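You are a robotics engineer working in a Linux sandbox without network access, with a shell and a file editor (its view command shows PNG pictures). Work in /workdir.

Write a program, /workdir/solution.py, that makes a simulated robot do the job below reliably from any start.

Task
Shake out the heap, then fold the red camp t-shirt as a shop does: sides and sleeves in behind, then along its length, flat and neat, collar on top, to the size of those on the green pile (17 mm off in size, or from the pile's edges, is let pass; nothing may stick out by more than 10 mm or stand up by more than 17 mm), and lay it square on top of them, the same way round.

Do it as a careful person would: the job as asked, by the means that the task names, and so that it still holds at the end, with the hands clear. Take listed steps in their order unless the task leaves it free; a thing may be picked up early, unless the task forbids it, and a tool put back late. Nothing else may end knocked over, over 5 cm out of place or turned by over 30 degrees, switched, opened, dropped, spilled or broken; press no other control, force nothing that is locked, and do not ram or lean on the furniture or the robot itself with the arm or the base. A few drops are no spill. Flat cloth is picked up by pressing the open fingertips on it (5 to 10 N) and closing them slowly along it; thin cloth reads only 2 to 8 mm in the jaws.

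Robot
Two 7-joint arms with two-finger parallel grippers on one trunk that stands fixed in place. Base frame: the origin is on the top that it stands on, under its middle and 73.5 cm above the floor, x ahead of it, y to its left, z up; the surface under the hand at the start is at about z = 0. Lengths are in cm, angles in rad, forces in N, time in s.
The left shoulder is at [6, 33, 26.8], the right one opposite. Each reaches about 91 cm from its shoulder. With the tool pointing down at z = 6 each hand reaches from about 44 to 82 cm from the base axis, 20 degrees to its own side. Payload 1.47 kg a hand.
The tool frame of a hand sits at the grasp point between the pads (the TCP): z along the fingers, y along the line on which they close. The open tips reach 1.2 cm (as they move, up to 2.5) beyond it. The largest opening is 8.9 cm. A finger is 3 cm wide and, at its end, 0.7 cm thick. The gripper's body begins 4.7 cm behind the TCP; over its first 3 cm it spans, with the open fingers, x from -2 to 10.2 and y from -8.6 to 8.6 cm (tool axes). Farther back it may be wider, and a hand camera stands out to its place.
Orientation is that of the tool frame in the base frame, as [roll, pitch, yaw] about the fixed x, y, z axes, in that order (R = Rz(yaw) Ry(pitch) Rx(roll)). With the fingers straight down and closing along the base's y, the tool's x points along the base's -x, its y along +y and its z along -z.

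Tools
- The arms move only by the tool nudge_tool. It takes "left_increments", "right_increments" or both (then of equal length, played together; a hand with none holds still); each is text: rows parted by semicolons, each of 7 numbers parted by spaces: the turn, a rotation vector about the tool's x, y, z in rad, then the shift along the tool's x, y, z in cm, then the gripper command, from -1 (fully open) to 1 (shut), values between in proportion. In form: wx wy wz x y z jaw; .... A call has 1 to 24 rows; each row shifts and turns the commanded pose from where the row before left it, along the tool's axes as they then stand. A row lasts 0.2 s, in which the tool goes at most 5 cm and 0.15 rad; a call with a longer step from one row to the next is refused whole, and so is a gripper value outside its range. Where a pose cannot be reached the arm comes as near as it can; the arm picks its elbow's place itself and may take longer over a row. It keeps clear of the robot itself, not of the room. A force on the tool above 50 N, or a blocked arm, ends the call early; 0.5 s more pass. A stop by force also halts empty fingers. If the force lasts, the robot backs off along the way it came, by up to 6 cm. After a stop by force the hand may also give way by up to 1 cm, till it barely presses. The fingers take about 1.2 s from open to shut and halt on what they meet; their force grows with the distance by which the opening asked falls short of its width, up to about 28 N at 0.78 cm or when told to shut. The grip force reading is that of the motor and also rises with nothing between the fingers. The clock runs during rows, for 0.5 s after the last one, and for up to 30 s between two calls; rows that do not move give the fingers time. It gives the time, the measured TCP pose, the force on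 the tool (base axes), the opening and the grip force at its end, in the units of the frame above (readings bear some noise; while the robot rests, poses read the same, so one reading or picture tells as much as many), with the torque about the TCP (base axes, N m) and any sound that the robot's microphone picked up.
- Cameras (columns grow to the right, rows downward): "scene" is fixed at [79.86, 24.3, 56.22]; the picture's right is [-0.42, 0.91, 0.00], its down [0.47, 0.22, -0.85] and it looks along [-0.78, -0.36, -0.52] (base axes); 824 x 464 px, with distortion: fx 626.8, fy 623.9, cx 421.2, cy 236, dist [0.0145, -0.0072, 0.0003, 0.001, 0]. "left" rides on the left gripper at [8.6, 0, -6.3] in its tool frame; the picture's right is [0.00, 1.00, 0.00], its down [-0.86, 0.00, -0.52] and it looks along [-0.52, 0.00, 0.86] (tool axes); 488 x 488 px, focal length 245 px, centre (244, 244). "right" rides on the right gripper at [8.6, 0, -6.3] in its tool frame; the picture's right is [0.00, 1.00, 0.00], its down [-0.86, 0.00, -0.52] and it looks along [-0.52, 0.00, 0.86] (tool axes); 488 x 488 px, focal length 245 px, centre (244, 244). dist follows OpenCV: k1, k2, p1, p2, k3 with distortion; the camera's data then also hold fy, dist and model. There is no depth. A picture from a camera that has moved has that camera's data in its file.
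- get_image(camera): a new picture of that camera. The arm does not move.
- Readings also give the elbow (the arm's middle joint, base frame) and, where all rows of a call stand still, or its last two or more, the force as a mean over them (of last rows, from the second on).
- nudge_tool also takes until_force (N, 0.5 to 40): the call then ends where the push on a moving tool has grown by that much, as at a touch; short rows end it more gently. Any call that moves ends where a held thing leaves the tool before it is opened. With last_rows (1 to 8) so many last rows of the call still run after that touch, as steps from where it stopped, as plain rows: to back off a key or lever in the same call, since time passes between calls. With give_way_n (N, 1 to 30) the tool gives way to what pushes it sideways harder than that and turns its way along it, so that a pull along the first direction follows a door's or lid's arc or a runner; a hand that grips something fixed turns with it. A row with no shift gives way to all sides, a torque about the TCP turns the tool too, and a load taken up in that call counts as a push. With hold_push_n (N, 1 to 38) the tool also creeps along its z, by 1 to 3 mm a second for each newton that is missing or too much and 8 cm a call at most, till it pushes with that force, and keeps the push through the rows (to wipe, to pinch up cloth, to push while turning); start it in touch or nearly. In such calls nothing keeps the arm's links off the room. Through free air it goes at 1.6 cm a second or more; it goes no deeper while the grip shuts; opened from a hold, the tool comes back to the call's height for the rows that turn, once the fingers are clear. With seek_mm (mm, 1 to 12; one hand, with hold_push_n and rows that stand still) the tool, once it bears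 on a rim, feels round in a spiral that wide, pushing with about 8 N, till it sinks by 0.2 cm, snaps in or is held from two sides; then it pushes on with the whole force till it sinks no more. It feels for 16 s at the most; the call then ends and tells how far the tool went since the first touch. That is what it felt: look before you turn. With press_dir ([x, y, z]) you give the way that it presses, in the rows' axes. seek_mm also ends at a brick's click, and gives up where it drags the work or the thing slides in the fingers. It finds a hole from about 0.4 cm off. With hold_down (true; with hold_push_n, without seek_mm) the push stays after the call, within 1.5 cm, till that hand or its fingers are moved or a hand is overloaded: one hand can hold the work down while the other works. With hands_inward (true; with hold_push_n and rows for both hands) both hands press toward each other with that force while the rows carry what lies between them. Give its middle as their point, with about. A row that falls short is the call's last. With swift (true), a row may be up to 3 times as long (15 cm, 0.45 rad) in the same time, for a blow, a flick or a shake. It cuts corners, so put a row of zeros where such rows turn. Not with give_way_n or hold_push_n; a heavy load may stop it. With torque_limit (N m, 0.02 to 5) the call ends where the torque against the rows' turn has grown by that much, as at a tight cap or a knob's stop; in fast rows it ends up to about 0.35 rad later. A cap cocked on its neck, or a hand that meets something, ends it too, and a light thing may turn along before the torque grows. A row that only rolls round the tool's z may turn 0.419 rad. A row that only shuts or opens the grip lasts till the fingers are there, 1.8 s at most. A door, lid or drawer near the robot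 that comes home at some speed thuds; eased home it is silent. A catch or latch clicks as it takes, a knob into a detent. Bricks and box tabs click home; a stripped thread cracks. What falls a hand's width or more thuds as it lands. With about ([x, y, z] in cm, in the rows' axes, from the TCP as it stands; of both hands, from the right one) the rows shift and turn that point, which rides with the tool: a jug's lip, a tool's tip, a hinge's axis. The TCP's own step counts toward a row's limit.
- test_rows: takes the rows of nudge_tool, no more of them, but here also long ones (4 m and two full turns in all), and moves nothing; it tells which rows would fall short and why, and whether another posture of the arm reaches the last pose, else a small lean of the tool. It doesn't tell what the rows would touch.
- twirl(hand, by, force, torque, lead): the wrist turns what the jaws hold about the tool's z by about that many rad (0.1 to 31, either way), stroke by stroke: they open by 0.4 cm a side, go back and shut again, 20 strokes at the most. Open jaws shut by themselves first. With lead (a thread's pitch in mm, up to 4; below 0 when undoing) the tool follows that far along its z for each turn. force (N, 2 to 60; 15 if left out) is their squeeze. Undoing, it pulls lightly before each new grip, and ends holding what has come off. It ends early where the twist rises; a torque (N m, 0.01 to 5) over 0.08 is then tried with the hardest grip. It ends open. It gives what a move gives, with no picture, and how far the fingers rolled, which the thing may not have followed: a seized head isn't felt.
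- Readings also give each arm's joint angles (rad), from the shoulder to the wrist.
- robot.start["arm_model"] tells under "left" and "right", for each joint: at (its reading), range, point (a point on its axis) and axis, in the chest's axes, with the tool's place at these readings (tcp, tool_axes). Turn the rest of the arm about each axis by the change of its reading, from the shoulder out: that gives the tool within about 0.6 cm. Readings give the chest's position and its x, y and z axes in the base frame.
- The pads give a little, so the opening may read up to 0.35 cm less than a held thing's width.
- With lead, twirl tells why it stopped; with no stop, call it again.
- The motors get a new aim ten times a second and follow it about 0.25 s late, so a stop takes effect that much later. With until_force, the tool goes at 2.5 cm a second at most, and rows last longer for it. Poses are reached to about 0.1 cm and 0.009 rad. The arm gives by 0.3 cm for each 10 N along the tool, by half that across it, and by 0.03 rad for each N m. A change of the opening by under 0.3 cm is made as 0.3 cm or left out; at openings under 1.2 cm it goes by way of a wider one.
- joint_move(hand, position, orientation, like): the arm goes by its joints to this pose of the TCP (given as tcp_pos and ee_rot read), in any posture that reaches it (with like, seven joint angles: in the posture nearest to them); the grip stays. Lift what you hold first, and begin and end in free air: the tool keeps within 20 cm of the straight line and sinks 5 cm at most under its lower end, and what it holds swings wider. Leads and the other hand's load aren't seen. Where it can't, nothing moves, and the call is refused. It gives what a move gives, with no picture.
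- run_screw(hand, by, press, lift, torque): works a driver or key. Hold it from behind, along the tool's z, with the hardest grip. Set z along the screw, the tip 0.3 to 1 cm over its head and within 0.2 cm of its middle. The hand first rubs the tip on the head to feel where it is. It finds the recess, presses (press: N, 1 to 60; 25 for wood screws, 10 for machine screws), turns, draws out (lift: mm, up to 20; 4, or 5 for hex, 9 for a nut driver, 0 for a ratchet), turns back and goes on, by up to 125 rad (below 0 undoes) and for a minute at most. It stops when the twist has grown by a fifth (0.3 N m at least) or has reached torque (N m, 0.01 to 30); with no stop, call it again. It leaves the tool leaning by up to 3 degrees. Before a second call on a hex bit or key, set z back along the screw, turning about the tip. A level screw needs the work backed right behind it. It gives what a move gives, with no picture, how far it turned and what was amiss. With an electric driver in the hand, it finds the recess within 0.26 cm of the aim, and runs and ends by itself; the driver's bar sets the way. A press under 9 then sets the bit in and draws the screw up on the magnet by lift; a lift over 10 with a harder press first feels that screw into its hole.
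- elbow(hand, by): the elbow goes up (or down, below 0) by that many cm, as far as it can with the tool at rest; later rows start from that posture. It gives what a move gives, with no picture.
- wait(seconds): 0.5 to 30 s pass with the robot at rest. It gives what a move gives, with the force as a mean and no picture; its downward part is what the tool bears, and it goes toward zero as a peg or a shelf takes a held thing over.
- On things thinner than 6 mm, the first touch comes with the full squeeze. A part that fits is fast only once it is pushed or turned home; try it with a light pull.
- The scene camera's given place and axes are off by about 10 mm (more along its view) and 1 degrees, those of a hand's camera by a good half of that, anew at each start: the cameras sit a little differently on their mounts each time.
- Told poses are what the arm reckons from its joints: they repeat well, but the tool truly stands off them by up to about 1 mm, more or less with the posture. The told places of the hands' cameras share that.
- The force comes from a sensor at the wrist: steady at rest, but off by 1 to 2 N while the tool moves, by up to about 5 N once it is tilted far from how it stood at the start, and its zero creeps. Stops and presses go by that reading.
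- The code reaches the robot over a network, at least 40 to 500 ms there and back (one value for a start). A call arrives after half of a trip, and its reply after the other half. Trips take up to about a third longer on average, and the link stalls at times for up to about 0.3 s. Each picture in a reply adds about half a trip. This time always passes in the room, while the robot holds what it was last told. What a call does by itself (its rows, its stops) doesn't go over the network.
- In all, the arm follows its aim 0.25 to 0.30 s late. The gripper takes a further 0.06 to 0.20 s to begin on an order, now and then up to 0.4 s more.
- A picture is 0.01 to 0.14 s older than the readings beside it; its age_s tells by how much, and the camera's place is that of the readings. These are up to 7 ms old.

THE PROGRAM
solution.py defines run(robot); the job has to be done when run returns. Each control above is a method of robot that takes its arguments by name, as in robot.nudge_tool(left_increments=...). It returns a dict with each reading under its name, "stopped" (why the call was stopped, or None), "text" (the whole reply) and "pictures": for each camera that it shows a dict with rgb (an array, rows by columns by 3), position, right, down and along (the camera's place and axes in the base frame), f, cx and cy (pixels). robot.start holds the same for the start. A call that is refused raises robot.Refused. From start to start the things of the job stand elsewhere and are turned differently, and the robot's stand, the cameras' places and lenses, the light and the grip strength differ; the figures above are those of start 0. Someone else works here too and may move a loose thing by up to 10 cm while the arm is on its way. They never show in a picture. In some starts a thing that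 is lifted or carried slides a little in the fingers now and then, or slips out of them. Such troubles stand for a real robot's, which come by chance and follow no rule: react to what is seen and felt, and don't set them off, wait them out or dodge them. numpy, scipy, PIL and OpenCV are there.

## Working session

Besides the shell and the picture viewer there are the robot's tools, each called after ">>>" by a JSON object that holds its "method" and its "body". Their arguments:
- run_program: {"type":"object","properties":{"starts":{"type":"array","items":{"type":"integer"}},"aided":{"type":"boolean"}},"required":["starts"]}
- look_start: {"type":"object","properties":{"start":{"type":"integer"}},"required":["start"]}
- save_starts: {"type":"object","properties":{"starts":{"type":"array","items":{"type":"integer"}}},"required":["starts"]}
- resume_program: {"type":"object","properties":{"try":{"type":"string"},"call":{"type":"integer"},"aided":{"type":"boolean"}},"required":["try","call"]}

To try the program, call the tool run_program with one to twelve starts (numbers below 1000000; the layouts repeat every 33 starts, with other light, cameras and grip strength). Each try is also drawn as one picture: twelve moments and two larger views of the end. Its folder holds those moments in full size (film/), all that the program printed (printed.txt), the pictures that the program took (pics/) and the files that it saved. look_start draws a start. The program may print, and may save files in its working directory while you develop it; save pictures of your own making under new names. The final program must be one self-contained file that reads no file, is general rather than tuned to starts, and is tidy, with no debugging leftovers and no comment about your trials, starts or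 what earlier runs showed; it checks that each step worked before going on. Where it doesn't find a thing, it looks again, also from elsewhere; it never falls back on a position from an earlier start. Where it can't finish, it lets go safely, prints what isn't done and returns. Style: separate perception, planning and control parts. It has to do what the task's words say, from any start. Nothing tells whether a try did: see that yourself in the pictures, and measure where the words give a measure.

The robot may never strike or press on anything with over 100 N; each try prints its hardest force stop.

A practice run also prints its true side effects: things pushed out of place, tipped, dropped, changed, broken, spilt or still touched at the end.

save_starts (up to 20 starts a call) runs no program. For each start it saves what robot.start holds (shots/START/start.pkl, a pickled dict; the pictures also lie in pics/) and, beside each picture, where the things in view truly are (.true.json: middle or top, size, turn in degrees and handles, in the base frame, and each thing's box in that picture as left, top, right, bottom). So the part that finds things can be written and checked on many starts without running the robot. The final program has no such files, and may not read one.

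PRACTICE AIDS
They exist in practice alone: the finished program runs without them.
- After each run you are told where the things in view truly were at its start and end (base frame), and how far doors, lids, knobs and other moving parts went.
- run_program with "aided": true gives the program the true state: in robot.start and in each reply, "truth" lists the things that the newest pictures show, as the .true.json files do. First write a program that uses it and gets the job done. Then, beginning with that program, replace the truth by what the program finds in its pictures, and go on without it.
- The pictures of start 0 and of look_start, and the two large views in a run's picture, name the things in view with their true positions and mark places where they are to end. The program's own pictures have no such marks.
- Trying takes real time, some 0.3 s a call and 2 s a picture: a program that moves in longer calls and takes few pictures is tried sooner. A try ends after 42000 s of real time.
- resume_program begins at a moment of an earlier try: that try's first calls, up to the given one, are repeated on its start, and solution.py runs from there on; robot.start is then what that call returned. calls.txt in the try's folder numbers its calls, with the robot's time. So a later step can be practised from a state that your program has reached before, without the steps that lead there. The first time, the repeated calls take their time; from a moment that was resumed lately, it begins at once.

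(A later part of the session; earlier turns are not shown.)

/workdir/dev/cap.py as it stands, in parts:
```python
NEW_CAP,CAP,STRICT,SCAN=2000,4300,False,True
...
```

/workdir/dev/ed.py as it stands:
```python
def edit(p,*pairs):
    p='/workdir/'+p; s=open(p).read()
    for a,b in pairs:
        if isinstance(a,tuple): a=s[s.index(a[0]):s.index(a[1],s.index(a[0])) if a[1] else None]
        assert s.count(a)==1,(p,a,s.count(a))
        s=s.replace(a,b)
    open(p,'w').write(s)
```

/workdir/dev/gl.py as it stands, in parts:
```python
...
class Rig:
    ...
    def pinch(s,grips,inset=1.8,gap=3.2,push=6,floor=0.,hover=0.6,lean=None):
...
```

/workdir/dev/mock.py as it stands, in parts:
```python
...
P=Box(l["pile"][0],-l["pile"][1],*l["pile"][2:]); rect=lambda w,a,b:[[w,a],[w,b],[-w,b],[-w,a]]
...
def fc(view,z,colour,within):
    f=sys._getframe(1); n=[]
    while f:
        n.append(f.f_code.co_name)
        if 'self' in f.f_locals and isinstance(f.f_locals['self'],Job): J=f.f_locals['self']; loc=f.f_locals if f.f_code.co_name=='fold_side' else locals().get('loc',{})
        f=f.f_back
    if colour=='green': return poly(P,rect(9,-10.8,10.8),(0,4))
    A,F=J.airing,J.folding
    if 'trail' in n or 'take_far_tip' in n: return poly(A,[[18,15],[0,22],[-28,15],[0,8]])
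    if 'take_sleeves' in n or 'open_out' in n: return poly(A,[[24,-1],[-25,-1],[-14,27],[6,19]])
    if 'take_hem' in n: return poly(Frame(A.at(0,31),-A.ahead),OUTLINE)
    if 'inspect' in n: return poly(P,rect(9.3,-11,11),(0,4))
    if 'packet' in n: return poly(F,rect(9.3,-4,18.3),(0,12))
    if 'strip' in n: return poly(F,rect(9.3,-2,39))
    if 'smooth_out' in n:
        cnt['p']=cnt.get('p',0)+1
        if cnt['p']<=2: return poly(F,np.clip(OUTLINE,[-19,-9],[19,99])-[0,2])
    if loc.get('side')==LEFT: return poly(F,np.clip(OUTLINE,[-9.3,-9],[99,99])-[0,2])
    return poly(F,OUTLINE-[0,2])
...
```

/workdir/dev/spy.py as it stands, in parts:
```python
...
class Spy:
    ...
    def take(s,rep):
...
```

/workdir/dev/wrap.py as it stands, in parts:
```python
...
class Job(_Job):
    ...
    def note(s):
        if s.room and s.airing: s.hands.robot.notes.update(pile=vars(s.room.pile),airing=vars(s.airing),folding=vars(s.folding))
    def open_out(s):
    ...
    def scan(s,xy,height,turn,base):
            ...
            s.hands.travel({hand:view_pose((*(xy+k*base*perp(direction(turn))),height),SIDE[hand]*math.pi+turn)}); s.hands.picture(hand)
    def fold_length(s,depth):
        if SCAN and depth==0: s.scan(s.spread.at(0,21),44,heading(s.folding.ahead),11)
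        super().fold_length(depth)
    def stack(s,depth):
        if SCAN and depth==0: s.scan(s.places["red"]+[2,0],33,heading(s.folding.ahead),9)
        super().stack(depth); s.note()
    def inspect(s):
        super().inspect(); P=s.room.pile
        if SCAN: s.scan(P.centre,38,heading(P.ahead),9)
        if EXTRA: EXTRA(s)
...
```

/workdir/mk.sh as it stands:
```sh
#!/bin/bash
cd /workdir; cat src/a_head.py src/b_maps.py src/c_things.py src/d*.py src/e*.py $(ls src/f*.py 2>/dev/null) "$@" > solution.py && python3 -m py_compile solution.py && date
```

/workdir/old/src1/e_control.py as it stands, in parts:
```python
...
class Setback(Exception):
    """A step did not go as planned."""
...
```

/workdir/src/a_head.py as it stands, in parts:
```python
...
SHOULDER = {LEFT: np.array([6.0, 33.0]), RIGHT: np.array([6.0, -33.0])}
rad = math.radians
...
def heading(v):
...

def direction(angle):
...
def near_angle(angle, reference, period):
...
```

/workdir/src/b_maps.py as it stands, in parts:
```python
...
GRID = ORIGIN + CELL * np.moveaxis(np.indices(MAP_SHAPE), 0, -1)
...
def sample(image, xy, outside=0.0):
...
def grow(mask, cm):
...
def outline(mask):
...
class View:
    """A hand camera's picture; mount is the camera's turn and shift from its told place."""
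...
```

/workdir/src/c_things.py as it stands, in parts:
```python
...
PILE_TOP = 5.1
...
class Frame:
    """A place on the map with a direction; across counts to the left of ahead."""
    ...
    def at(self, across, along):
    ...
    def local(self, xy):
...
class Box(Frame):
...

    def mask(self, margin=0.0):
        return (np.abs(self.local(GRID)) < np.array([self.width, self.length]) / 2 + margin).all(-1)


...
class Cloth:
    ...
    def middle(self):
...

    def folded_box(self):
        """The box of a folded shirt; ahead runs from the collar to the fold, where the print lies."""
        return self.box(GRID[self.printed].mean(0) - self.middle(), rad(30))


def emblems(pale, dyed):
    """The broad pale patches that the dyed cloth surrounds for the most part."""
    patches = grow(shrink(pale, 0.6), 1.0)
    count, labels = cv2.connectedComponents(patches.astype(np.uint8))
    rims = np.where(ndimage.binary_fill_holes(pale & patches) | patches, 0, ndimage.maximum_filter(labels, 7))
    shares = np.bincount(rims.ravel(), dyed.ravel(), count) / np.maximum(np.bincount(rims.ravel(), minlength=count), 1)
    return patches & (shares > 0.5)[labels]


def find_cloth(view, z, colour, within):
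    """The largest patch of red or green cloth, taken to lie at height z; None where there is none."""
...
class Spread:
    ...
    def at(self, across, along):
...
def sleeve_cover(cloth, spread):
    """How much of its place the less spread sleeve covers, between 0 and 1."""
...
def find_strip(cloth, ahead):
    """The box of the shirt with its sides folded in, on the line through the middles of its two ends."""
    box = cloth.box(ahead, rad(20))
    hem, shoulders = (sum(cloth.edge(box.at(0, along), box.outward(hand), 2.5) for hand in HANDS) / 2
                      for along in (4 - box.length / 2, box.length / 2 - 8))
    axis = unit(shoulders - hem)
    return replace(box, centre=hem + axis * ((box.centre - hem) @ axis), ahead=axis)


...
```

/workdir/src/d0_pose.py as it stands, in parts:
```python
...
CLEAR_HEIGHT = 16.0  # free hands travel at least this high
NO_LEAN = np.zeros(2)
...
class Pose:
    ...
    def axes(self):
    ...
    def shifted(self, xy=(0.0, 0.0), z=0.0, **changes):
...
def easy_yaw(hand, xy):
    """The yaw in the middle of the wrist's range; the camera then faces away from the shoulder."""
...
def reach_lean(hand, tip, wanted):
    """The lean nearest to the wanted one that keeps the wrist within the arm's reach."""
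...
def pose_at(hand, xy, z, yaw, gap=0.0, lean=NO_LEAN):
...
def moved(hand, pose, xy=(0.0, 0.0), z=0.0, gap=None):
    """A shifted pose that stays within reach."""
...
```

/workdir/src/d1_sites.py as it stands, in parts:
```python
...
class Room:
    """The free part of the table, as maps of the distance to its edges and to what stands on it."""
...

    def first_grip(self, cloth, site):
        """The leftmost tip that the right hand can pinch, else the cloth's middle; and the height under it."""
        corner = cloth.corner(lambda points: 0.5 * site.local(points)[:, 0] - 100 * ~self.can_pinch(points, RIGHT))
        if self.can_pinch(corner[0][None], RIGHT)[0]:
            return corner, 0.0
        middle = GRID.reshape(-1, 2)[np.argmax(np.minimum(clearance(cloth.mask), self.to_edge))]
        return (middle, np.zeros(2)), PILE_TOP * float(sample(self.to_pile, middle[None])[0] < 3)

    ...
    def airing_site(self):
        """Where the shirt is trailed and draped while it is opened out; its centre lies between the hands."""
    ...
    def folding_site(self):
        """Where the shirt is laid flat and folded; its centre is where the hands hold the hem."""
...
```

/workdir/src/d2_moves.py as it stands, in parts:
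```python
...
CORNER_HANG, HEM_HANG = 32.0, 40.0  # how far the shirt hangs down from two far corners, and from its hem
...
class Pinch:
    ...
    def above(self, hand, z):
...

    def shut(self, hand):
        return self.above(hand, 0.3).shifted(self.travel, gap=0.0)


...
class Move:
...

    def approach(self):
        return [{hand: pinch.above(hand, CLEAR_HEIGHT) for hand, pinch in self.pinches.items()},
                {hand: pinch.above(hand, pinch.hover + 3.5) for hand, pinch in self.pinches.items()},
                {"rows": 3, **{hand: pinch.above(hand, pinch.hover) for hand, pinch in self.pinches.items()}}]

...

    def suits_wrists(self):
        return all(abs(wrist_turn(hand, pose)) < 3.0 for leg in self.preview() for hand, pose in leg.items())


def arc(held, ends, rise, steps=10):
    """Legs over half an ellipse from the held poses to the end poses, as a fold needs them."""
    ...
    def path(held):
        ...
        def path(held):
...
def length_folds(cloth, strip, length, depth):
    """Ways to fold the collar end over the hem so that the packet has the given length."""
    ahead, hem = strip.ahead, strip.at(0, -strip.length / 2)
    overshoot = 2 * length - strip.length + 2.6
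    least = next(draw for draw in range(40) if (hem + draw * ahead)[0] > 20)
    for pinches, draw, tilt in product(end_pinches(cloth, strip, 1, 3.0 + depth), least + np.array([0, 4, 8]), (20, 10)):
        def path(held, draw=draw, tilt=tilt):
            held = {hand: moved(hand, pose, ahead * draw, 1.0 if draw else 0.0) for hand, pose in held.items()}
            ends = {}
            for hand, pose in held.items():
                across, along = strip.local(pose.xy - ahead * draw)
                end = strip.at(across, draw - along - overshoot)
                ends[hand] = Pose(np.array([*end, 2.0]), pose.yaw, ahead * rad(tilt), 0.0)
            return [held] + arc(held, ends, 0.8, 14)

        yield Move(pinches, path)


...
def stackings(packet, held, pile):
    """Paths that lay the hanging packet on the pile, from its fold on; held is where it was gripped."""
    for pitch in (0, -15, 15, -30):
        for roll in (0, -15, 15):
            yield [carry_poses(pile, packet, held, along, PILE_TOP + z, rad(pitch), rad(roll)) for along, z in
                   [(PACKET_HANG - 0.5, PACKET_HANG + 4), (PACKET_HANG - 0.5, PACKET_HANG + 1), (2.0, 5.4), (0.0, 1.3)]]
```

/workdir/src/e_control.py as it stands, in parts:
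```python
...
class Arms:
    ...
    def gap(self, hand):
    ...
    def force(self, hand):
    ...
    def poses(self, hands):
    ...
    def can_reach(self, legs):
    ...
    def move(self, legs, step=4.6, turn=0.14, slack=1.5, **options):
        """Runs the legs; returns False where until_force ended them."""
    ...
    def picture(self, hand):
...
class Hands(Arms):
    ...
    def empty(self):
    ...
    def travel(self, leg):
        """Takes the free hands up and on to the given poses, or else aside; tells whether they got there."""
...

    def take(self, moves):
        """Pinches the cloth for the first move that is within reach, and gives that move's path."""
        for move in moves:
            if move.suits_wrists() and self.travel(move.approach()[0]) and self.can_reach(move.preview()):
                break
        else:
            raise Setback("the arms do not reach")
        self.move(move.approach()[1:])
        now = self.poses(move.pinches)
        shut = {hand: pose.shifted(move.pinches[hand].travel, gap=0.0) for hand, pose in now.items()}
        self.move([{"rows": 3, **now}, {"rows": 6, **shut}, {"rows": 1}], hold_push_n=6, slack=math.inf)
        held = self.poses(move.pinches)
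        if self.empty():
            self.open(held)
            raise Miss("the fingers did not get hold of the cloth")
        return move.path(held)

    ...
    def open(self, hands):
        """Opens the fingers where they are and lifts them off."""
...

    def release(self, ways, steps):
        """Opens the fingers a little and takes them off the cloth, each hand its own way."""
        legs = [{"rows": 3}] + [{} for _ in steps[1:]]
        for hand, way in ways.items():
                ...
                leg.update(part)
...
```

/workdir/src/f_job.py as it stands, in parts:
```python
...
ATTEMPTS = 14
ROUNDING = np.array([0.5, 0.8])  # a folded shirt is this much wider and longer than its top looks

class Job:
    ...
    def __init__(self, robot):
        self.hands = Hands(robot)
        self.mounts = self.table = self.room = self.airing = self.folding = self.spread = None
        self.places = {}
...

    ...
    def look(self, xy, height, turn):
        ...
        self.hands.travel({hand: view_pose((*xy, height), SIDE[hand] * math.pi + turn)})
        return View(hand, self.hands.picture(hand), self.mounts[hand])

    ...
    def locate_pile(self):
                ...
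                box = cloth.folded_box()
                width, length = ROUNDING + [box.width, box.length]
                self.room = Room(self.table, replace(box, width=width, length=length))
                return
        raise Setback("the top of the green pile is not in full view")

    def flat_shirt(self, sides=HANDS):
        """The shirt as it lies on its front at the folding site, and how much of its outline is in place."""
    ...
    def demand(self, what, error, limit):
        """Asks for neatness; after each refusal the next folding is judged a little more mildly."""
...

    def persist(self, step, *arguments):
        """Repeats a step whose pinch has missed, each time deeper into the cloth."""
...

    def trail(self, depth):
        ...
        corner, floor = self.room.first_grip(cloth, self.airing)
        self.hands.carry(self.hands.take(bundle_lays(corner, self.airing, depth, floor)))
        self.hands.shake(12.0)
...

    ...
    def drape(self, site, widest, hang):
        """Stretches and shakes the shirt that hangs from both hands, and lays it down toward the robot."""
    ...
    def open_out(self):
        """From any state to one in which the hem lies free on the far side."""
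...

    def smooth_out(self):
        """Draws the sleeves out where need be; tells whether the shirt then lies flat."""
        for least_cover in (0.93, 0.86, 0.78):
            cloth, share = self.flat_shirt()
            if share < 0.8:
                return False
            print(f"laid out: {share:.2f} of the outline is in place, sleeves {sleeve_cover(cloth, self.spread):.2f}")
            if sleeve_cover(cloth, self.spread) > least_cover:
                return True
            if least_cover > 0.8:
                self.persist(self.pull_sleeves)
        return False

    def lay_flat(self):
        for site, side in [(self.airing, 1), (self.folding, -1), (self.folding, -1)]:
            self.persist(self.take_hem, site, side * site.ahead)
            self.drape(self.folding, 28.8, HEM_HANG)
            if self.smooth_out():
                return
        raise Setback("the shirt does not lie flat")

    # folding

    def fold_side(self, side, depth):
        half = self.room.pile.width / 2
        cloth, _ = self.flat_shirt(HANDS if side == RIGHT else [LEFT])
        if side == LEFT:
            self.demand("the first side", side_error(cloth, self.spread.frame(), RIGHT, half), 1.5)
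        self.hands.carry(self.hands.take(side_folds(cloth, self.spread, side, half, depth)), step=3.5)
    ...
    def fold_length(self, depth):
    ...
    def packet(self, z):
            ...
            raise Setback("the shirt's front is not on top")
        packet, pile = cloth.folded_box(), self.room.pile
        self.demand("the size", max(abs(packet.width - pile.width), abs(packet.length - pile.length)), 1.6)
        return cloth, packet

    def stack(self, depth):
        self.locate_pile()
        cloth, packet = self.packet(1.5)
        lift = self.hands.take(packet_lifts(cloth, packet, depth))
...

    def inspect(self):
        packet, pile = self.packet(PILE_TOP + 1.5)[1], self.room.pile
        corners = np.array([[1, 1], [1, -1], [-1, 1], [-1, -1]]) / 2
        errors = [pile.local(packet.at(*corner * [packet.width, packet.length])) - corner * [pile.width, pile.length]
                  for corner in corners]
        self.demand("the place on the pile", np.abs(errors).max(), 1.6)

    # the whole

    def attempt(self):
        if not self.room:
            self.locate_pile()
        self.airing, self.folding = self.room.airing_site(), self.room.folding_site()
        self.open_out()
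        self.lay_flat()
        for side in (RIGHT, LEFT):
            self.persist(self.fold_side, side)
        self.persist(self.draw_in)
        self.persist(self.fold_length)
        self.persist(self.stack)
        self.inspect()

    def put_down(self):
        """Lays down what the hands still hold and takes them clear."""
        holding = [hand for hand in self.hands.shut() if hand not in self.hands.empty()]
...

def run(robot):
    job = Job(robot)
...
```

```bash
cd /workdir; cp -r src old/src_031; python3 - <<'E'
import sys; sys.path.insert(0,'dev')
from ed import edit
edit('src/c_things.py',
 (("    def folded_box(self):","\n\ndef emblems"),
'''    def straight_edges(self, box):
        """A folded shirt's right side, left side and fold in its box, each as places (along it, outward)."""
        across, along = box.local(outline(self.mask)).T
        sides, end = np.abs(along) < box.length / 2 - 3, np.abs(across) < box.width / 2 - 2.5
        edges = [(sides & (across < 0), -along, -across), (sides & (across > 0), along, across),
                 (end & (along > 0), -across, along)]
        if any(part.sum() < 10 for part, _, _ in edges):
            raise Setback("the folded shirt has no straight edges")
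        return [(run[part], out[part]) for part, run, out in edges]

    def folded_box(self):
        """The box of a folded shirt; ahead runs from the collar to the fold, where the print lies."""
        box = self.box(GRID[self.printed].mean(0) - self.middle(), rad(30))
        skew = np.mean([np.polyfit(run, out, 1)[0] for run, out in self.straight_edges(box)])
        return self.box(direction(heading(box.ahead) + skew), 0.0)

    def jut(self, box):
        """How far anything sticks out beyond a folded shirt's straight edges."""
        return max(np.percentile(out, 99) - np.median(out) for _, out in self.straight_edges(box))
'''))
edit('src/d1_sites.py',
 ("    def first_grip(self",
'''    def spares_pile(self, move):
        """Whether the fingers of a move's pinches stay off the pile's sides."""
        return all(pinch.floor or sample(self.to_pile, pinch.footprint()).min() > 0.5 for pinch in move.pinches.values())

    def first_grip(self'''))
edit('src/d2_moves.py',
 ("    def shut(self, hand):",
'''    def footprint(self):
        frame = Frame(self.xy, direction(self.yaw))
        return np.array([frame.at(a * (self.gap / 2 + 0.7), b * 1.5) for a, b in product((1, -1), repeat=2)])

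    def shut(self, hand):'''),
 (("    def approach(self):","    def suits_wrists"),
'''    def overhead(self):
        return {hand: pinch.above(hand, CLEAR_HEIGHT) for hand, pinch in self.pinches.items()}

    def hover(self, z=0.0):
        return {hand: pinch.above(hand, pinch.hover + z) for hand, pinch in self.pinches.items()}

    def preview(self):
        held = {hand: pinch.shut(hand) for hand, pinch in self.pinches.items()}
        return [self.hover(), held] + self.path(held)

'''),
 ("strip.length + 2.6","strip.length + 0.6"),
 ("            return [held] + arc(held, ends, 0.8, 14)",
  "            short = {hand: pose.shifted(2.0 * ahead, 0.8) for hand, pose in ends.items()}\n"
  "            return [held] + arc(held, short, 0.8, 14) + [{hand: moved(hand, pose) for hand, pose in ends.items()}]"),
 ("(2.0, 5.4), (0.0, 1.3)]]\n",'''(1.3, 5.4), (-0.7, 1.3)]]


def pats(pile):
    """The hand that pats the stacked shirt flat, and its poses level with the pile's top, from the chest outward."""
    hand = min(HANDS, key=lambda hand: abs(np.linalg.norm(pile.centre - SHOULDER[hand]) - 45))
    easy = easy_yaw(hand, pile.centre)
    places = [pile.at(across * way, along) for along, way in [(-2.0, 1), (-7.3, -1), (3.5, 1), (9.0, -1)]
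              for across in (-6.3, 0.0, 6.3)]
    upright = all(not reach_lean(hand, [*xy, PILE_TOP], NO_LEAN).any() for xy in places)
    yaw = near_angle(heading(pile.ahead), easy, math.pi) if upright else easy
    return hand, [pose_at(hand, xy, PILE_TOP, yaw, 3.0) for xy in places]
'''))
edit('src/e_control.py',
 (("            if move.suits_wrists() and","        now = self.poses(move.pinches)"),
'''            if move.suits_wrists() and self.travel(move.overhead()) and self.can_reach(move.preview()):
                break
        else:
            raise Setback("the arms do not reach")
        self.move([move.hover(3.5), {"rows": 3, **move.hover()}])
        if any(self.force(hand)[2] > 6 for hand in move.pinches):
            raise Setback("a finger has met something hard")
'''),
 ('''        if self.empty():
            self.open(held)
''','''        if self.empty() or any(self.gap(hand) > 1.6 for hand in held):
            self.open(held)
'''),
 ("    def release(self, ways, steps):",
'''    def pat(self, hand, poses):
        """Presses the fingertips lightly on each place in turn."""
        self.travel({hand: moved(hand, poses[0], z=CLEAR_HEIGHT - poses[0].tip[2])})
        for pose in poses:
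            self.move([{hand: moved(hand, pose, z=z)} for z in (5.0, 2.4)], step=3.0)
            self.move([{hand: pose.shifted(z=-0.3)}], step=0.5, until_force=9)
            self.move([{hand: moved(hand, pose, z=5.0)}], step=3.0)

    def release(self, ways, steps):'''))
edit('src/f_job.py',
 ("ROUNDING = np.array([0.5, 0.8])  # a folded shirt is this much wider and longer than its top looks",
  "RIM = 0.45  # a folded shirt's rounded edges reach this far beyond what is seen of its top, and its collar three times as far"),
 (("                width, length = ROUNDING","                return\n"),
  "                self.room = Room(self.table, Box(box.at(0, -RIM), box.ahead, box.width + 2 * RIM, box.length + 3 * RIM))\n"),
 ("    def persist(self, step",
'''    def take(self, moves):
        return self.hands.take(filter(self.room.spares_pile, moves))

    def persist(self, step'''),
 (("    def smooth_out(self):","    # folding"),
'''    def smooth_out(self):
        """Draws the sleeves out where need be; tells whether the shirt then lies flat."""
        for least_cover in (0.93, 0.86, 0.78):
            cloth, share = self.flat_shirt()
            if share < 0.8:
                return False
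            cover, length = sleeve_cover(cloth, self.spread), np.linalg.norm(self.spread.axes[1])
            print(f"laid out: {share:.2f} of the outline is in place, sleeves {cover:.2f}, length {length:.3f}")
            if cover < 0.65 or length < 0.995:
                return False
            if cover > least_cover:
                return True
            if least_cover > 0.8:
                self.persist(self.pull_sleeves)
        return False

    def lay_flat(self):
        """Lifts the shirt by its hem and lays it on its front, again and again until it lies smooth."""
        site, outward = self.airing, self.airing.ahead
        for _ in range(4):
            self.persist(self.take_hem, site, outward)
            self.drape(self.folding, 28.8, HEM_HANG)
            if self.smooth_out():
                return
            site, outward = self.folding, -self.folding.ahead
        raise Setback("the shirt does not lie flat")

'''),
 ("        self.demand(\"the size\", max(abs(packet.width - pile.width), abs(packet.length - pile.length)), 1.6)\n",
  "        self.demand(\"the size\", max(abs(packet.width - pile.width), abs(packet.length - pile.length)), 1.6)\n"
  "        self.demand(\"an edge\", cloth.jut(packet), 1.0)\n"),
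 ("self.packet(1.5)","self.packet(1.8)"),
 (("    def inspect(self):","        corners = np.array([[1, 1]"),
'''    def inspect(self):
        packet, pile = self.packet(PILE_TOP + 1.8)[1], self.room.pile
        if find_cloth(self.view, PILE_TOP, "green", grow(self.table, 6)):
            raise Setback("the shirt does not cover the pile")
'''),
 ("        return View(hand, self.hands.picture(hand), self.mounts[hand])",
  "        self.view = View(hand, self.hands.picture(hand), self.mounts[hand])\n        return self.view"),
 ("self.folding = self.spread = None","self.folding = self.spread = self.view = None"),
 (("        if not self.room:\n            self.locate_pile()","        self.lay_flat()"),
'''        if not self.room:
            self.locate_pile()
        self.airing = self.room.airing_site()
        self.open_out()
        with suppress(Setback):
            self.locate_pile()
        self.folding = self.room.folding_site()
'''),
 ("        self.inspect()\n","        self.inspect()\n        self.hands.pat(*pats(self.room.pile))\n        self.inspect()\n"))
s=open('src/f_job.py').read()
a=s.index("    def persist(self, step")
s=s[:a]+s[a:].replace("self.hands.take(","self.take(")
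open('src/f_job.py','w').write(s)
edit('dev/wrap.py',
 ("        if s.room and s.airing: s.hands.robot.notes.update(pile=vars(s.room.pile),airing=vars(s.airing),folding=vars(s.folding))",
  "        s.hands.robot.notes.update(pile=vars(s.room.pile),airing=vars(s.airing),folding=s.folding and vars(s.folding))\n    def lay_flat(s):\n        s.note(); super().lay_flat()"),
 (("    def fold_length(s,depth):","def run(robot):"),
'''    def stack(s,depth):
        super().stack(depth); s.note(); s.seen=0
    def inspect(s):
        super().inspect(); P=s.room.pile; s.seen+=1
        if SCAN and s.seen==2: s.scan(P.centre,38,heading(P.ahead),9)
'''))
open('dev/cap.py','w').write("NEW_CAP,CAP,STRICT,SCAN=2200,4600,False,True\n")
E
./mk.sh dev/spy.py dev/wrap.py dev/cap.py; cd /tmp/m && python3 /workdir/dev/mock.py 8; grep '##' log.txt; cd /workdir;  python3 dev/reg.py '031_*' '028_*'; python3 dev/geo.py '031_start35' '028_*'
```

```text
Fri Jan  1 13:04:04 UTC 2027
## laid out: 1.00 of the outline is in place, sleeves 0.56, length 1.004
## Starting again: the hem does not lie free
## laid out: 1.00 of the outline is in place, sleeves 0.56, length 1.004
## Starting again: the hem does not lie free
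## Not done: the red shirt does not lie neatly folded on the green pile.
028_start0 | pile a363 p107 17.7x21.2 e[ 0.  -0.5] -0.9
028_start1 | pile a369 p102 17.8x21.4 e[ 0.1 -0.5] -1.4 | packet#110 a422 p75 21.2x21.2
028_start14 | pile a372 p98 18.0x21.4 e[ 0.1 -0.6] -0.7 | packet#111 a416 p74 20.0x21.4
028_start18 | pile a365 p103 17.7x21.3 e[ 0.2 -0.3] -0.8
028_start20 | pile a365 p104 17.7x21.3 e[ 0.4 -0.5] -0.9 | packet#115 a397 p81 19.4x21.0 | packet#128 a387 p86 19.1x21.0
028_start25 | pile a369 p103 17.8x21.4 e[ 0.  -0.4] -1.1
028_start29 | pile a366 p104 17.8x21.3 e[ 0.  -0.5] -0.5
028_start3 | pile a366 p102 17.7x21.2 e[ 0.2 -0.6] -0.9
028_start4 | pile a365 p106 17.7x21.3 e[ 0.1 -0.6] -0.9
028_start6 | pile a370 p101 17.9x21.4 e[ 0.2 -0.3] -1.2
028_start8 | pile a348 p107 17.4x20.6 e[ 0.1 -0.5] -1.1
028_start9 | pile a371 p99 17.9x21.4 e[ 0.  -0.4] -0.7
031_start34 | pile a363 p104 17.7x21.1 e[ 0.2 -0.5] -1.0 | pile a363 p104 17.7x21.1 e[ 0.2 -0.5] -1.1
031_start35 | pile a367 p100 17.8x21.3 e[ 0.2 -0.6] -1.1 | packet#152 a425 p89 18.2x23.7 | packet#168 a385 p90 18.2x22.2
031_start36 | pile a368 p109 17.8x21.2 e[ 0.2 -0.4] -0.6 | pile a367 p108 17.8x21.2 e[ 0.1 -0.4] -0.6
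031_start38 | pile a362 p108 17.7x21.1 e[ 0.1 -0.2] 0.0 | pile a365 p108 17.7x21.1 e[ 0.2 -0.2] 0.0
031_start40 | pile a368 p103 17.8x21.3 e[ 0.2 -0.5] -0.4 | pile a368 p103 17.8x21.3 e[ 0.2 -0.5] -0.4
031_start43 | pile a363 p103 17.7x21.1 e[ 0.2 -0.2] -0.9 | pile a364 p103 17.7x21.2 e[ 0.2 -0.3] -0.9
031_start45 | pile a366 p103 17.8x21.3 e[-0.1 -0.6] -0.5 | pile a367 p102 17.7x21.3 e[-0.1 -0.6] -0.6
031_start47 | pile a368 p104 17.9x21.3 e[ 0.2 -0.5] -1.0 | pile a371 p101 17.9x21.4 e[ 0.3 -0.5] -0.9
031_start51 | pile a363 p109 17.6x21.2 e[ 0.1 -0.4] -1.1 | pile a364 p108 17.7x21.3 e[ 0.1 -0.3] -1.0
031_start58 | pile a370 p102 17.9x21.4 e[ 0.  -0.6] -0.9 | pile a371 p101 17.9x21.5 e[ 0.  -0.6] -0.8 | packet#216 a456 p78 24.1x21.3
031_start62 | pile a367 p101 17.8x21.2 e[ 0.3 -0.6] -0.7 | pile a367 p101 17.8x21.3 e[ 0.3 -0.6] -0.4
031_start64 | pile a365 p104 17.8x21.2 e[ 0.4 -0.4] -0.0 | pile a365 p105 17.7x21.1 e[ 0.4 -0.4] -0.1
028_start1
    strip#96 z3.3 L42.5 w[18.4 20.  20.2 19.6] neck[-0.3 21.2]
    packet#110 z4.7 21.2x21.2
028_start14
    strip#98 z2.7 L42.6 w[20.  19.3 18.8 19.1] neck[-0.3 21.1]
    packet#111 z3.9 20.0x21.4
028_start20
    strip#93 z2.6 L39.4 w[17.8 19.1 19.2 19.7] neck[-1.3 19.9]
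    strip#102 z2.4 L42.3 w[18.4 19.3 19.3 19.7] neck[-1.2 21. ]
    packet#115 z4.1 19.4x21.0
    packet#128 z9.0 19.1x21.0 off[-1.1  0.9] 3deg edges R-1.4 L-0.3 collar1.3 fold0.0
031_start35
    strip#119 z2.6 L42.3 w[17.6 17.8 17.8 18.2] neck[-0.3 21.2]
    packet#152 z3.3 18.2x23.7
    packet#168 z8.7 18.2x22.2 off[-0.7  1.4] 4deg edges R-0.2 L-0.3 collar1.0 fold1.6
```

```bash
cd /workdir; sed -i 's/np.clip(OUTLINE,\[-19,-9\],\[19,99\])/np.clip(OUTLINE,[-21.5,-9],[21.5,99])/' dev/mock.py
python3 - <<'E'
import sys; sys.path.insert(0,'/workdir/dev')
from ed import edit
edit('dev/mock.py',("    if colour=='green': return","    if colour=='green' and 'inspect' in n: return None\n    if colour=='green': return"))
E
./mk.sh dev/spy.py dev/wrap.py dev/cap.py; cd /tmp/m; for n in 8 25 29 14; do python3 /workdir/dev/mock.py $n; echo $n; grep '##' log.txt; done; python3 /workdir/dev/mock.py 29 -v | tail -52
```

```text
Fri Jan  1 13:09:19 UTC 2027
8
## laid out: 1.00 of the outline is in place, sleeves 0.84, length 1.004
## laid out: 1.00 of the outline is in place, sleeves 1.00, length 1.004
## the first side: 0.4 cm off
## the width: 1.0 cm off
## the width: 1.0 cm off
## the size: 1.0 cm off
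## an edge: 0.0 cm off
## the size: 0.9 cm off
## an edge: 0.1 cm off
## the place on the pile: 0.9 cm off
## the size: 0.9 cm off
## an edge: 0.1 cm off
## the place on the pile: 0.9 cm off
## The red shirt lies folded on the green pile.
25
## laid out: 1.00 of the outline is in place, sleeves 0.84, length 1.001
## laid out: 1.00 of the outline is in place, sleeves 1.00, length 1.003
## the first side: 0.1 cm off
## the width: 0.8 cm off
## the width: 0.8 cm off
## the size: 0.8 cm off
## an edge: 0.0 cm off
## the size: 0.7 cm off
## an edge: 0.1 cm off
## the place on the pile: 0.8 cm off
## the size: 0.7 cm off
## an edge: 0.1 cm off
## the place on the pile: 0.8 cm off
## The red shirt lies folded on the green pile.
29
## laid out: 1.00 of the outline is in place, sleeves 0.84, length 1.004
## laid out: 1.00 of the outline is in place, sleeves 1.00, length 1.004
## the first side: 0.3 cm off
## the width: 0.8 cm off
## the width: 0.8 cm off
## the size: 0.8 cm off
## an edge: 0.0 cm off
## the size: 0.9 cm off
## an edge: 0.1 cm off
## the place on the pile: 0.9 cm off
## the size: 0.9 cm off
## an edge: 0.1 cm off
## the place on the pile: 0.9 cm off
## The red shirt lies folded on the green pile.
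14
## laid out: 1.00 of the outline is in place, sleeves 0.84, length 1.003
## laid out: 1.00 of the outline is in place, sleeves 1.00, length 1.004
## the first side: 0.2 cm off
## the width: 0.8 cm off
## the width: 0.8 cm off
## the size: 0.8 cm off
## an edge: 0.0 cm off
## the size: 1.1 cm off
## an edge: 0.1 cm off
## the place on the pile: 1.0 cm off
## the size: 1.1 cm off
## an edge: 0.1 cm off
## the place on the pile: 1.0 cm off
## The red shirt lies folded on the green pile.
293 take/take/move 6 ([23.0, 8.0, 4.0], np.float64(1.0)) ([23.0, -12.0, 4.0], np.float64(0.9))
296 take/take/move 10 ([23.0, 6.0, 4.0], np.float64(1.0)) ([23.0, -10.0, 4.0], np.float64(1.0))
299 stack/carry/move 11 ([36.0, 6.0, 29.0], np.float64(0.8)) ([36.0, -10.0, 29.0], np.float64(0.7))
304 stack/carry/move 21 ([64.0, 52.0, 25.0], np.float64(-0.5)) ([60.0, 36.0, 23.0], np.float64(1.0))
307 stack/carry/move 14 ([48.0, 56.0, 9.0], np.float64(-0.7)) ([45.0, 40.0, 8.0], np.float64(1.3))
310 stack/release/move 9 ([49.0, 61.0, 14.0], np.float64(-0.8)) ([44.0, 36.0, 13.0], np.float64(1.3))
311 look/travel/move 2 ([49.0, 61.0, 18.0], np.float64(-0.8)) ([44.0, 36.0, 18.0], np.float64(1.3))
314 swing right [ 27. -47.  30.] -0.0
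317 swing left [45. 47. 39.] -0.3
320 swing left [49. 41. 18.] -0.4
321 attempt/pat/move 3 ([49.0, 41.0, 10.0], np.float64(-0.4)) ([27.0, -47.0, 30.0], -0.0)
323 attempt/pat/move 6 ([49.0, 41.0, 7.0], np.float64(-0.4)) ([27.0, -47.0, 30.0], -0.0)
324 attempt/pat/move 2 ([49.0, 41.0, 13.0], np.float64(-0.4)) ([27.0, -47.0, 30.0], -0.0)
326 attempt/pat/move 4 ([50.0, 47.0, 10.0], np.float64(-0.5)) ([27.0, -47.0, 30.0], -0.0)
328 attempt/pat/move 6 ([50.0, 47.0, 7.0], np.float64(-0.5)) ([27.0, -47.0, 30.0], -0.0)
329 attempt/pat/move 2 ([50.0, 47.0, 13.0], np.float64(-0.5)) ([27.0, -47.0, 30.0], -0.0)
330 attempt/pat/move 4 ([52.0, 54.0, 10.0], np.float64(-0.6)) ([27.0, -47.0, 30.0], -0.0)
332 attempt/pat/move 6 ([52.0, 54.0, 7.0], np.float64(-0.6)) ([27.0, -47.0, 30.0], -0.0)
333 attempt/pat/move 2 ([52.0, 54.0, 13.0], np.float64(-0.6)) ([27.0, -47.0, 30.0], -0.0)
334 attempt/pat/move 3 ([46.0, 55.0, 10.0], np.float64(-0.7)) ([27.0, -47.0, 30.0], -0.0)
336 attempt/pat/move 6 ([46.0, 55.0, 7.0], np.float64(-0.7)) ([27.0, -47.0, 30.0], -0.0)
338 attempt/pat/move 2 ([46.0, 55.0, 13.0], np.float64(-0.7)) ([27.0, -47.0, 30.0], -0.0)
339 attempt/pat/move 4 ([45.0, 48.0, 10.0], np.float64(-0.6)) ([27.0, -47.0, 30.0], -0.0)
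341 attempt/pat/move 6 ([45.0, 48.0, 7.0], np.float64(-0.6)) ([27.0, -47.0, 30.0], -0.0)
342 attempt/pat/move 2 ([45.0, 48.0, 13.0], np.float64(-0.6)) ([27.0, -47.0, 30.0], -0.0)
344 attempt/pat/move 4 ([44.0, 42.0, 10.0], np.float64(-0.4)) ([27.0, -47.0, 30.0], -0.0)
345 attempt/pat/move 6 ([44.0, 42.0, 7.0], np.float64(-0.4)) ([27.0, -47.0, 30.0], -0.0)
346 attempt/pat/move 2 ([44.0, 42.0, 13.0], np.float64(-0.4)) ([27.0, -47.0, 30.0], -0.0)
348 attempt/pat/move 5 ([54.0, 40.0, 10.0], np.float64(-0.4)) ([27.0, -47.0, 30.0], -0.0)
350 attempt/pat/move 6 ([54.0, 40.0, 7.0], np.float64(-0.4)) ([27.0, -47.0, 30.0], -0.0)
351 attempt/pat/move 2 ([54.0, 40.0, 13.0], np.float64(-0.4)) ([27.0, -47.0, 30.0], -0.0)
353 attempt/pat/move 4 ([56.0, 46.0, 10.0], np.float64(-0.5)) ([27.0, -47.0, 30.0], -0.0)
355 attempt/pat/move 6 ([56.0, 46.0, 7.0], np.float64(-0.5)) ([27.0, -47.0, 30.0], -0.0)
356 attempt/pat/move 2 ([56.0, 46.0, 13.0], np.float64(-0.5)) ([27.0, -47.0, 30.0], -0.0)
357 attempt/pat/move 4 ([57.0, 52.0, 10.0], np.float64(-0.6)) ([27.0, -47.0, 30.0], -0.0)
359 attempt/pat/move 6 ([57.0, 52.0, 7.0], np.float64(-0.6)) ([27.0, -47.0, 30.0], -0.0)
360 attempt/pat/move 2 ([57.0, 52.0, 13.0], np.float64(-0.6)) ([27.0, -47.0, 30.0], -0.0)
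362 attempt/pat/move 3 ([62.0, 51.0, 10.0], np.float64(-0.5)) ([27.0, -47.0, 30.0], -0.0)
363 attempt/pat/move 6 ([62.0, 51.0, 7.0], np.float64(-0.5)) ([27.0, -47.0, 30.0], -0.0)
364 attempt/pat/move 2 ([62.0, 51.0, 13.0], np.float64(-0.5)) ([27.0, -47.0, 30.0], -0.0)
366 attempt/pat/move 4 ([61.0, 45.0, 10.0], np.float64(-0.4)) ([27.0, -47.0, 30.0], -0.0)
368 attempt/pat/move 6 ([61.0, 45.0, 7.0], np.float64(-0.4)) ([27.0, -47.0, 30.0], -0.0)
369 attempt/pat/move 2 ([61.0, 45.0, 13.0], np.float64(-0.4)) ([27.0, -47.0, 30.0], -0.0)
370 attempt/pat/move 4 ([60.0, 39.0, 10.0], np.float64(-0.3)) ([27.0, -47.0, 30.0], -0.0)
372 attempt/pat/move 6 ([60.0, 39.0, 7.0], np.float64(-0.3)) ([27.0, -47.0, 30.0], -0.0)
374 attempt/pat/move 2 ([60.0, 39.0, 13.0], np.float64(-0.3)) ([27.0, -47.0, 30.0], -0.0)
375 look/travel/move 2 ([60.0, 39.0, 19.0], np.float64(-0.3)) ([27.0, -47.0, 30.0], -0.0)
378 swing left [45. 47. 39.] -0.3
381 swing left [46. 48. 30.] -0.6
384 swing left [44. 40. 30.] -0.4
387 swing left [47. 57. 30.] -0.7
390 swing left [27. 47. 30.] 0.0
```

```bash
cd /workdir; python3 - <<'E'
import sys; sys.path.insert(0,'dev')
from ed import edit
edit('src/c_things.py',
 ("    return replace(box, centre=hem + axis * ((box.centre - hem) @ axis), ahead=axis)",
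  "    box = cloth.box(axis, 0.0)\n    return replace(box, centre=hem + axis * ((box.centre - hem) @ axis))"))
edit('src/f_job.py',
 (("                self.room = Room(self.table, Box(","        raise Setback(\"the top of the green"),
'''                pile = Box(box.at(0, -RIM), box.ahead, box.width + 2 * RIM, box.length + 3 * RIM)
                if not self.room or pile.size_error(self.room.pile) < 1.2:
                    self.room = Room(self.table, pile)
                    return
'''),
 ("packet, pile = cloth.folded_box(), self.room.pile","packet = cloth.folded_box()"),
 ("max(abs(packet.width - pile.width), abs(packet.length - pile.length))","packet.size_error(self.room.pile)"),
 (("        corners = np.array([[1, 1]","\n    # the whole"),
  '''        self.demand("the place on the pile", np.abs(pile.local(packet.corners()) - pile.local(pile.corners())).max(), 1.6)
'''))
edit('src/c_things.py',
 ("    def mask(self, margin=0.0):\n        return (np.abs(self.local(GRID)) < np.array([self.width, self.length]) / 2 + margin).all(-1)\n",
'''    def mask(self):
        return (np.abs(self.local(GRID)) < np.array([self.width, self.length]) / 2).all(-1)

    def corners(self):
        return np.array([self.at(a * self.width / 2, b * self.length / 2) for a, b in product((1, -1), repeat=2)])

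    def size_error(self, model):
        return max(abs(self.width - model.width), abs(self.length - model.length))
'''))
edit('src/d2_moves.py',
 (("        frame = Frame(self.xy, direction(self.yaw))","\n    def shut"),"        return Box(self.xy, direction(self.yaw), self.gap + 1.4, 3.0).corners()\n"))
E
./mk.sh dev/spy.py dev/wrap.py dev/cap.py; cd /tmp/m; for n in 8 31; do python3 /workdir/dev/mock.py $n; echo $n; grep '##' log.txt; done; cd /workdir; python3 dev/geo.py '031_start35' '028_*' | head -20
```

```text
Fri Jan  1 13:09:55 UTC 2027
8
## laid out: 1.00 of the outline is in place, sleeves 0.84, length 1.004
## laid out: 1.00 of the outline is in place, sleeves 1.00, length 1.004
## the first side: 0.4 cm off
## the width: 1.0 cm off
## the width: 1.0 cm off
## the size: 1.0 cm off
## an edge: 0.0 cm off
## the size: 0.9 cm off
## an edge: 0.1 cm off
## the place on the pile: 0.9 cm off
## the size: 0.9 cm off
## an edge: 0.1 cm off
## the place on the pile: 0.9 cm off
## The red shirt lies folded on the green pile.
31
## laid out: 1.00 of the outline is in place, sleeves 0.83, length 1.004
## laid out: 1.00 of the outline is in place, sleeves 1.00, length 1.004
## the first side: 0.2 cm off
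## the width: 0.3 cm off
## the width: 0.3 cm off
## Starting again: the arms do not reach
## laid out: 1.00 of the outline is in place, sleeves 1.00, length 1.004
## the first side: 0.2 cm off
## the width: 0.3 cm off
## the width: 0.3 cm off
## Starting again: the arms do not reach
## Not done: the red shirt does not lie neatly folded on the green pile.
028_start1
    strip#96 z3.3 L42.5 w[18.4 20.  20.2 19.6] neck[-0.3 21.2]
    packet#110 z4.7 21.2x21.2
028_start14
    strip#98 z2.7 L42.5 w[20.  19.3 18.8 19.1] neck[-0.3 21. ]
    packet#111 z3.9 20.0x21.4
028_start20
    strip#93 z2.6 L39.4 w[17.8 19.1 19.2 19.7] neck[-1.3 19.9]
    strip#102 z2.4 L42.3 w[18.4 19.3 19.3 19.7] neck[-1.2 21. ]
    packet#115 z4.1 19.4x21.0
    packet#128 z9.0 19.1x21.0 off[-1.1  0.9] 3deg edges R-1.4 L-0.3 collar1.3 fold0.0
031_start35
    strip#119 z2.6 L42.3 w[17.6 17.8 17.8 18.2] neck[-0.3 21.1]
    packet#152 z3.3 18.2x23.7
    packet#168 z8.7 18.2x22.2 off[-0.7  1.4] 4deg edges R-0.2 L-0.3 collar1.0 fold1.6
```

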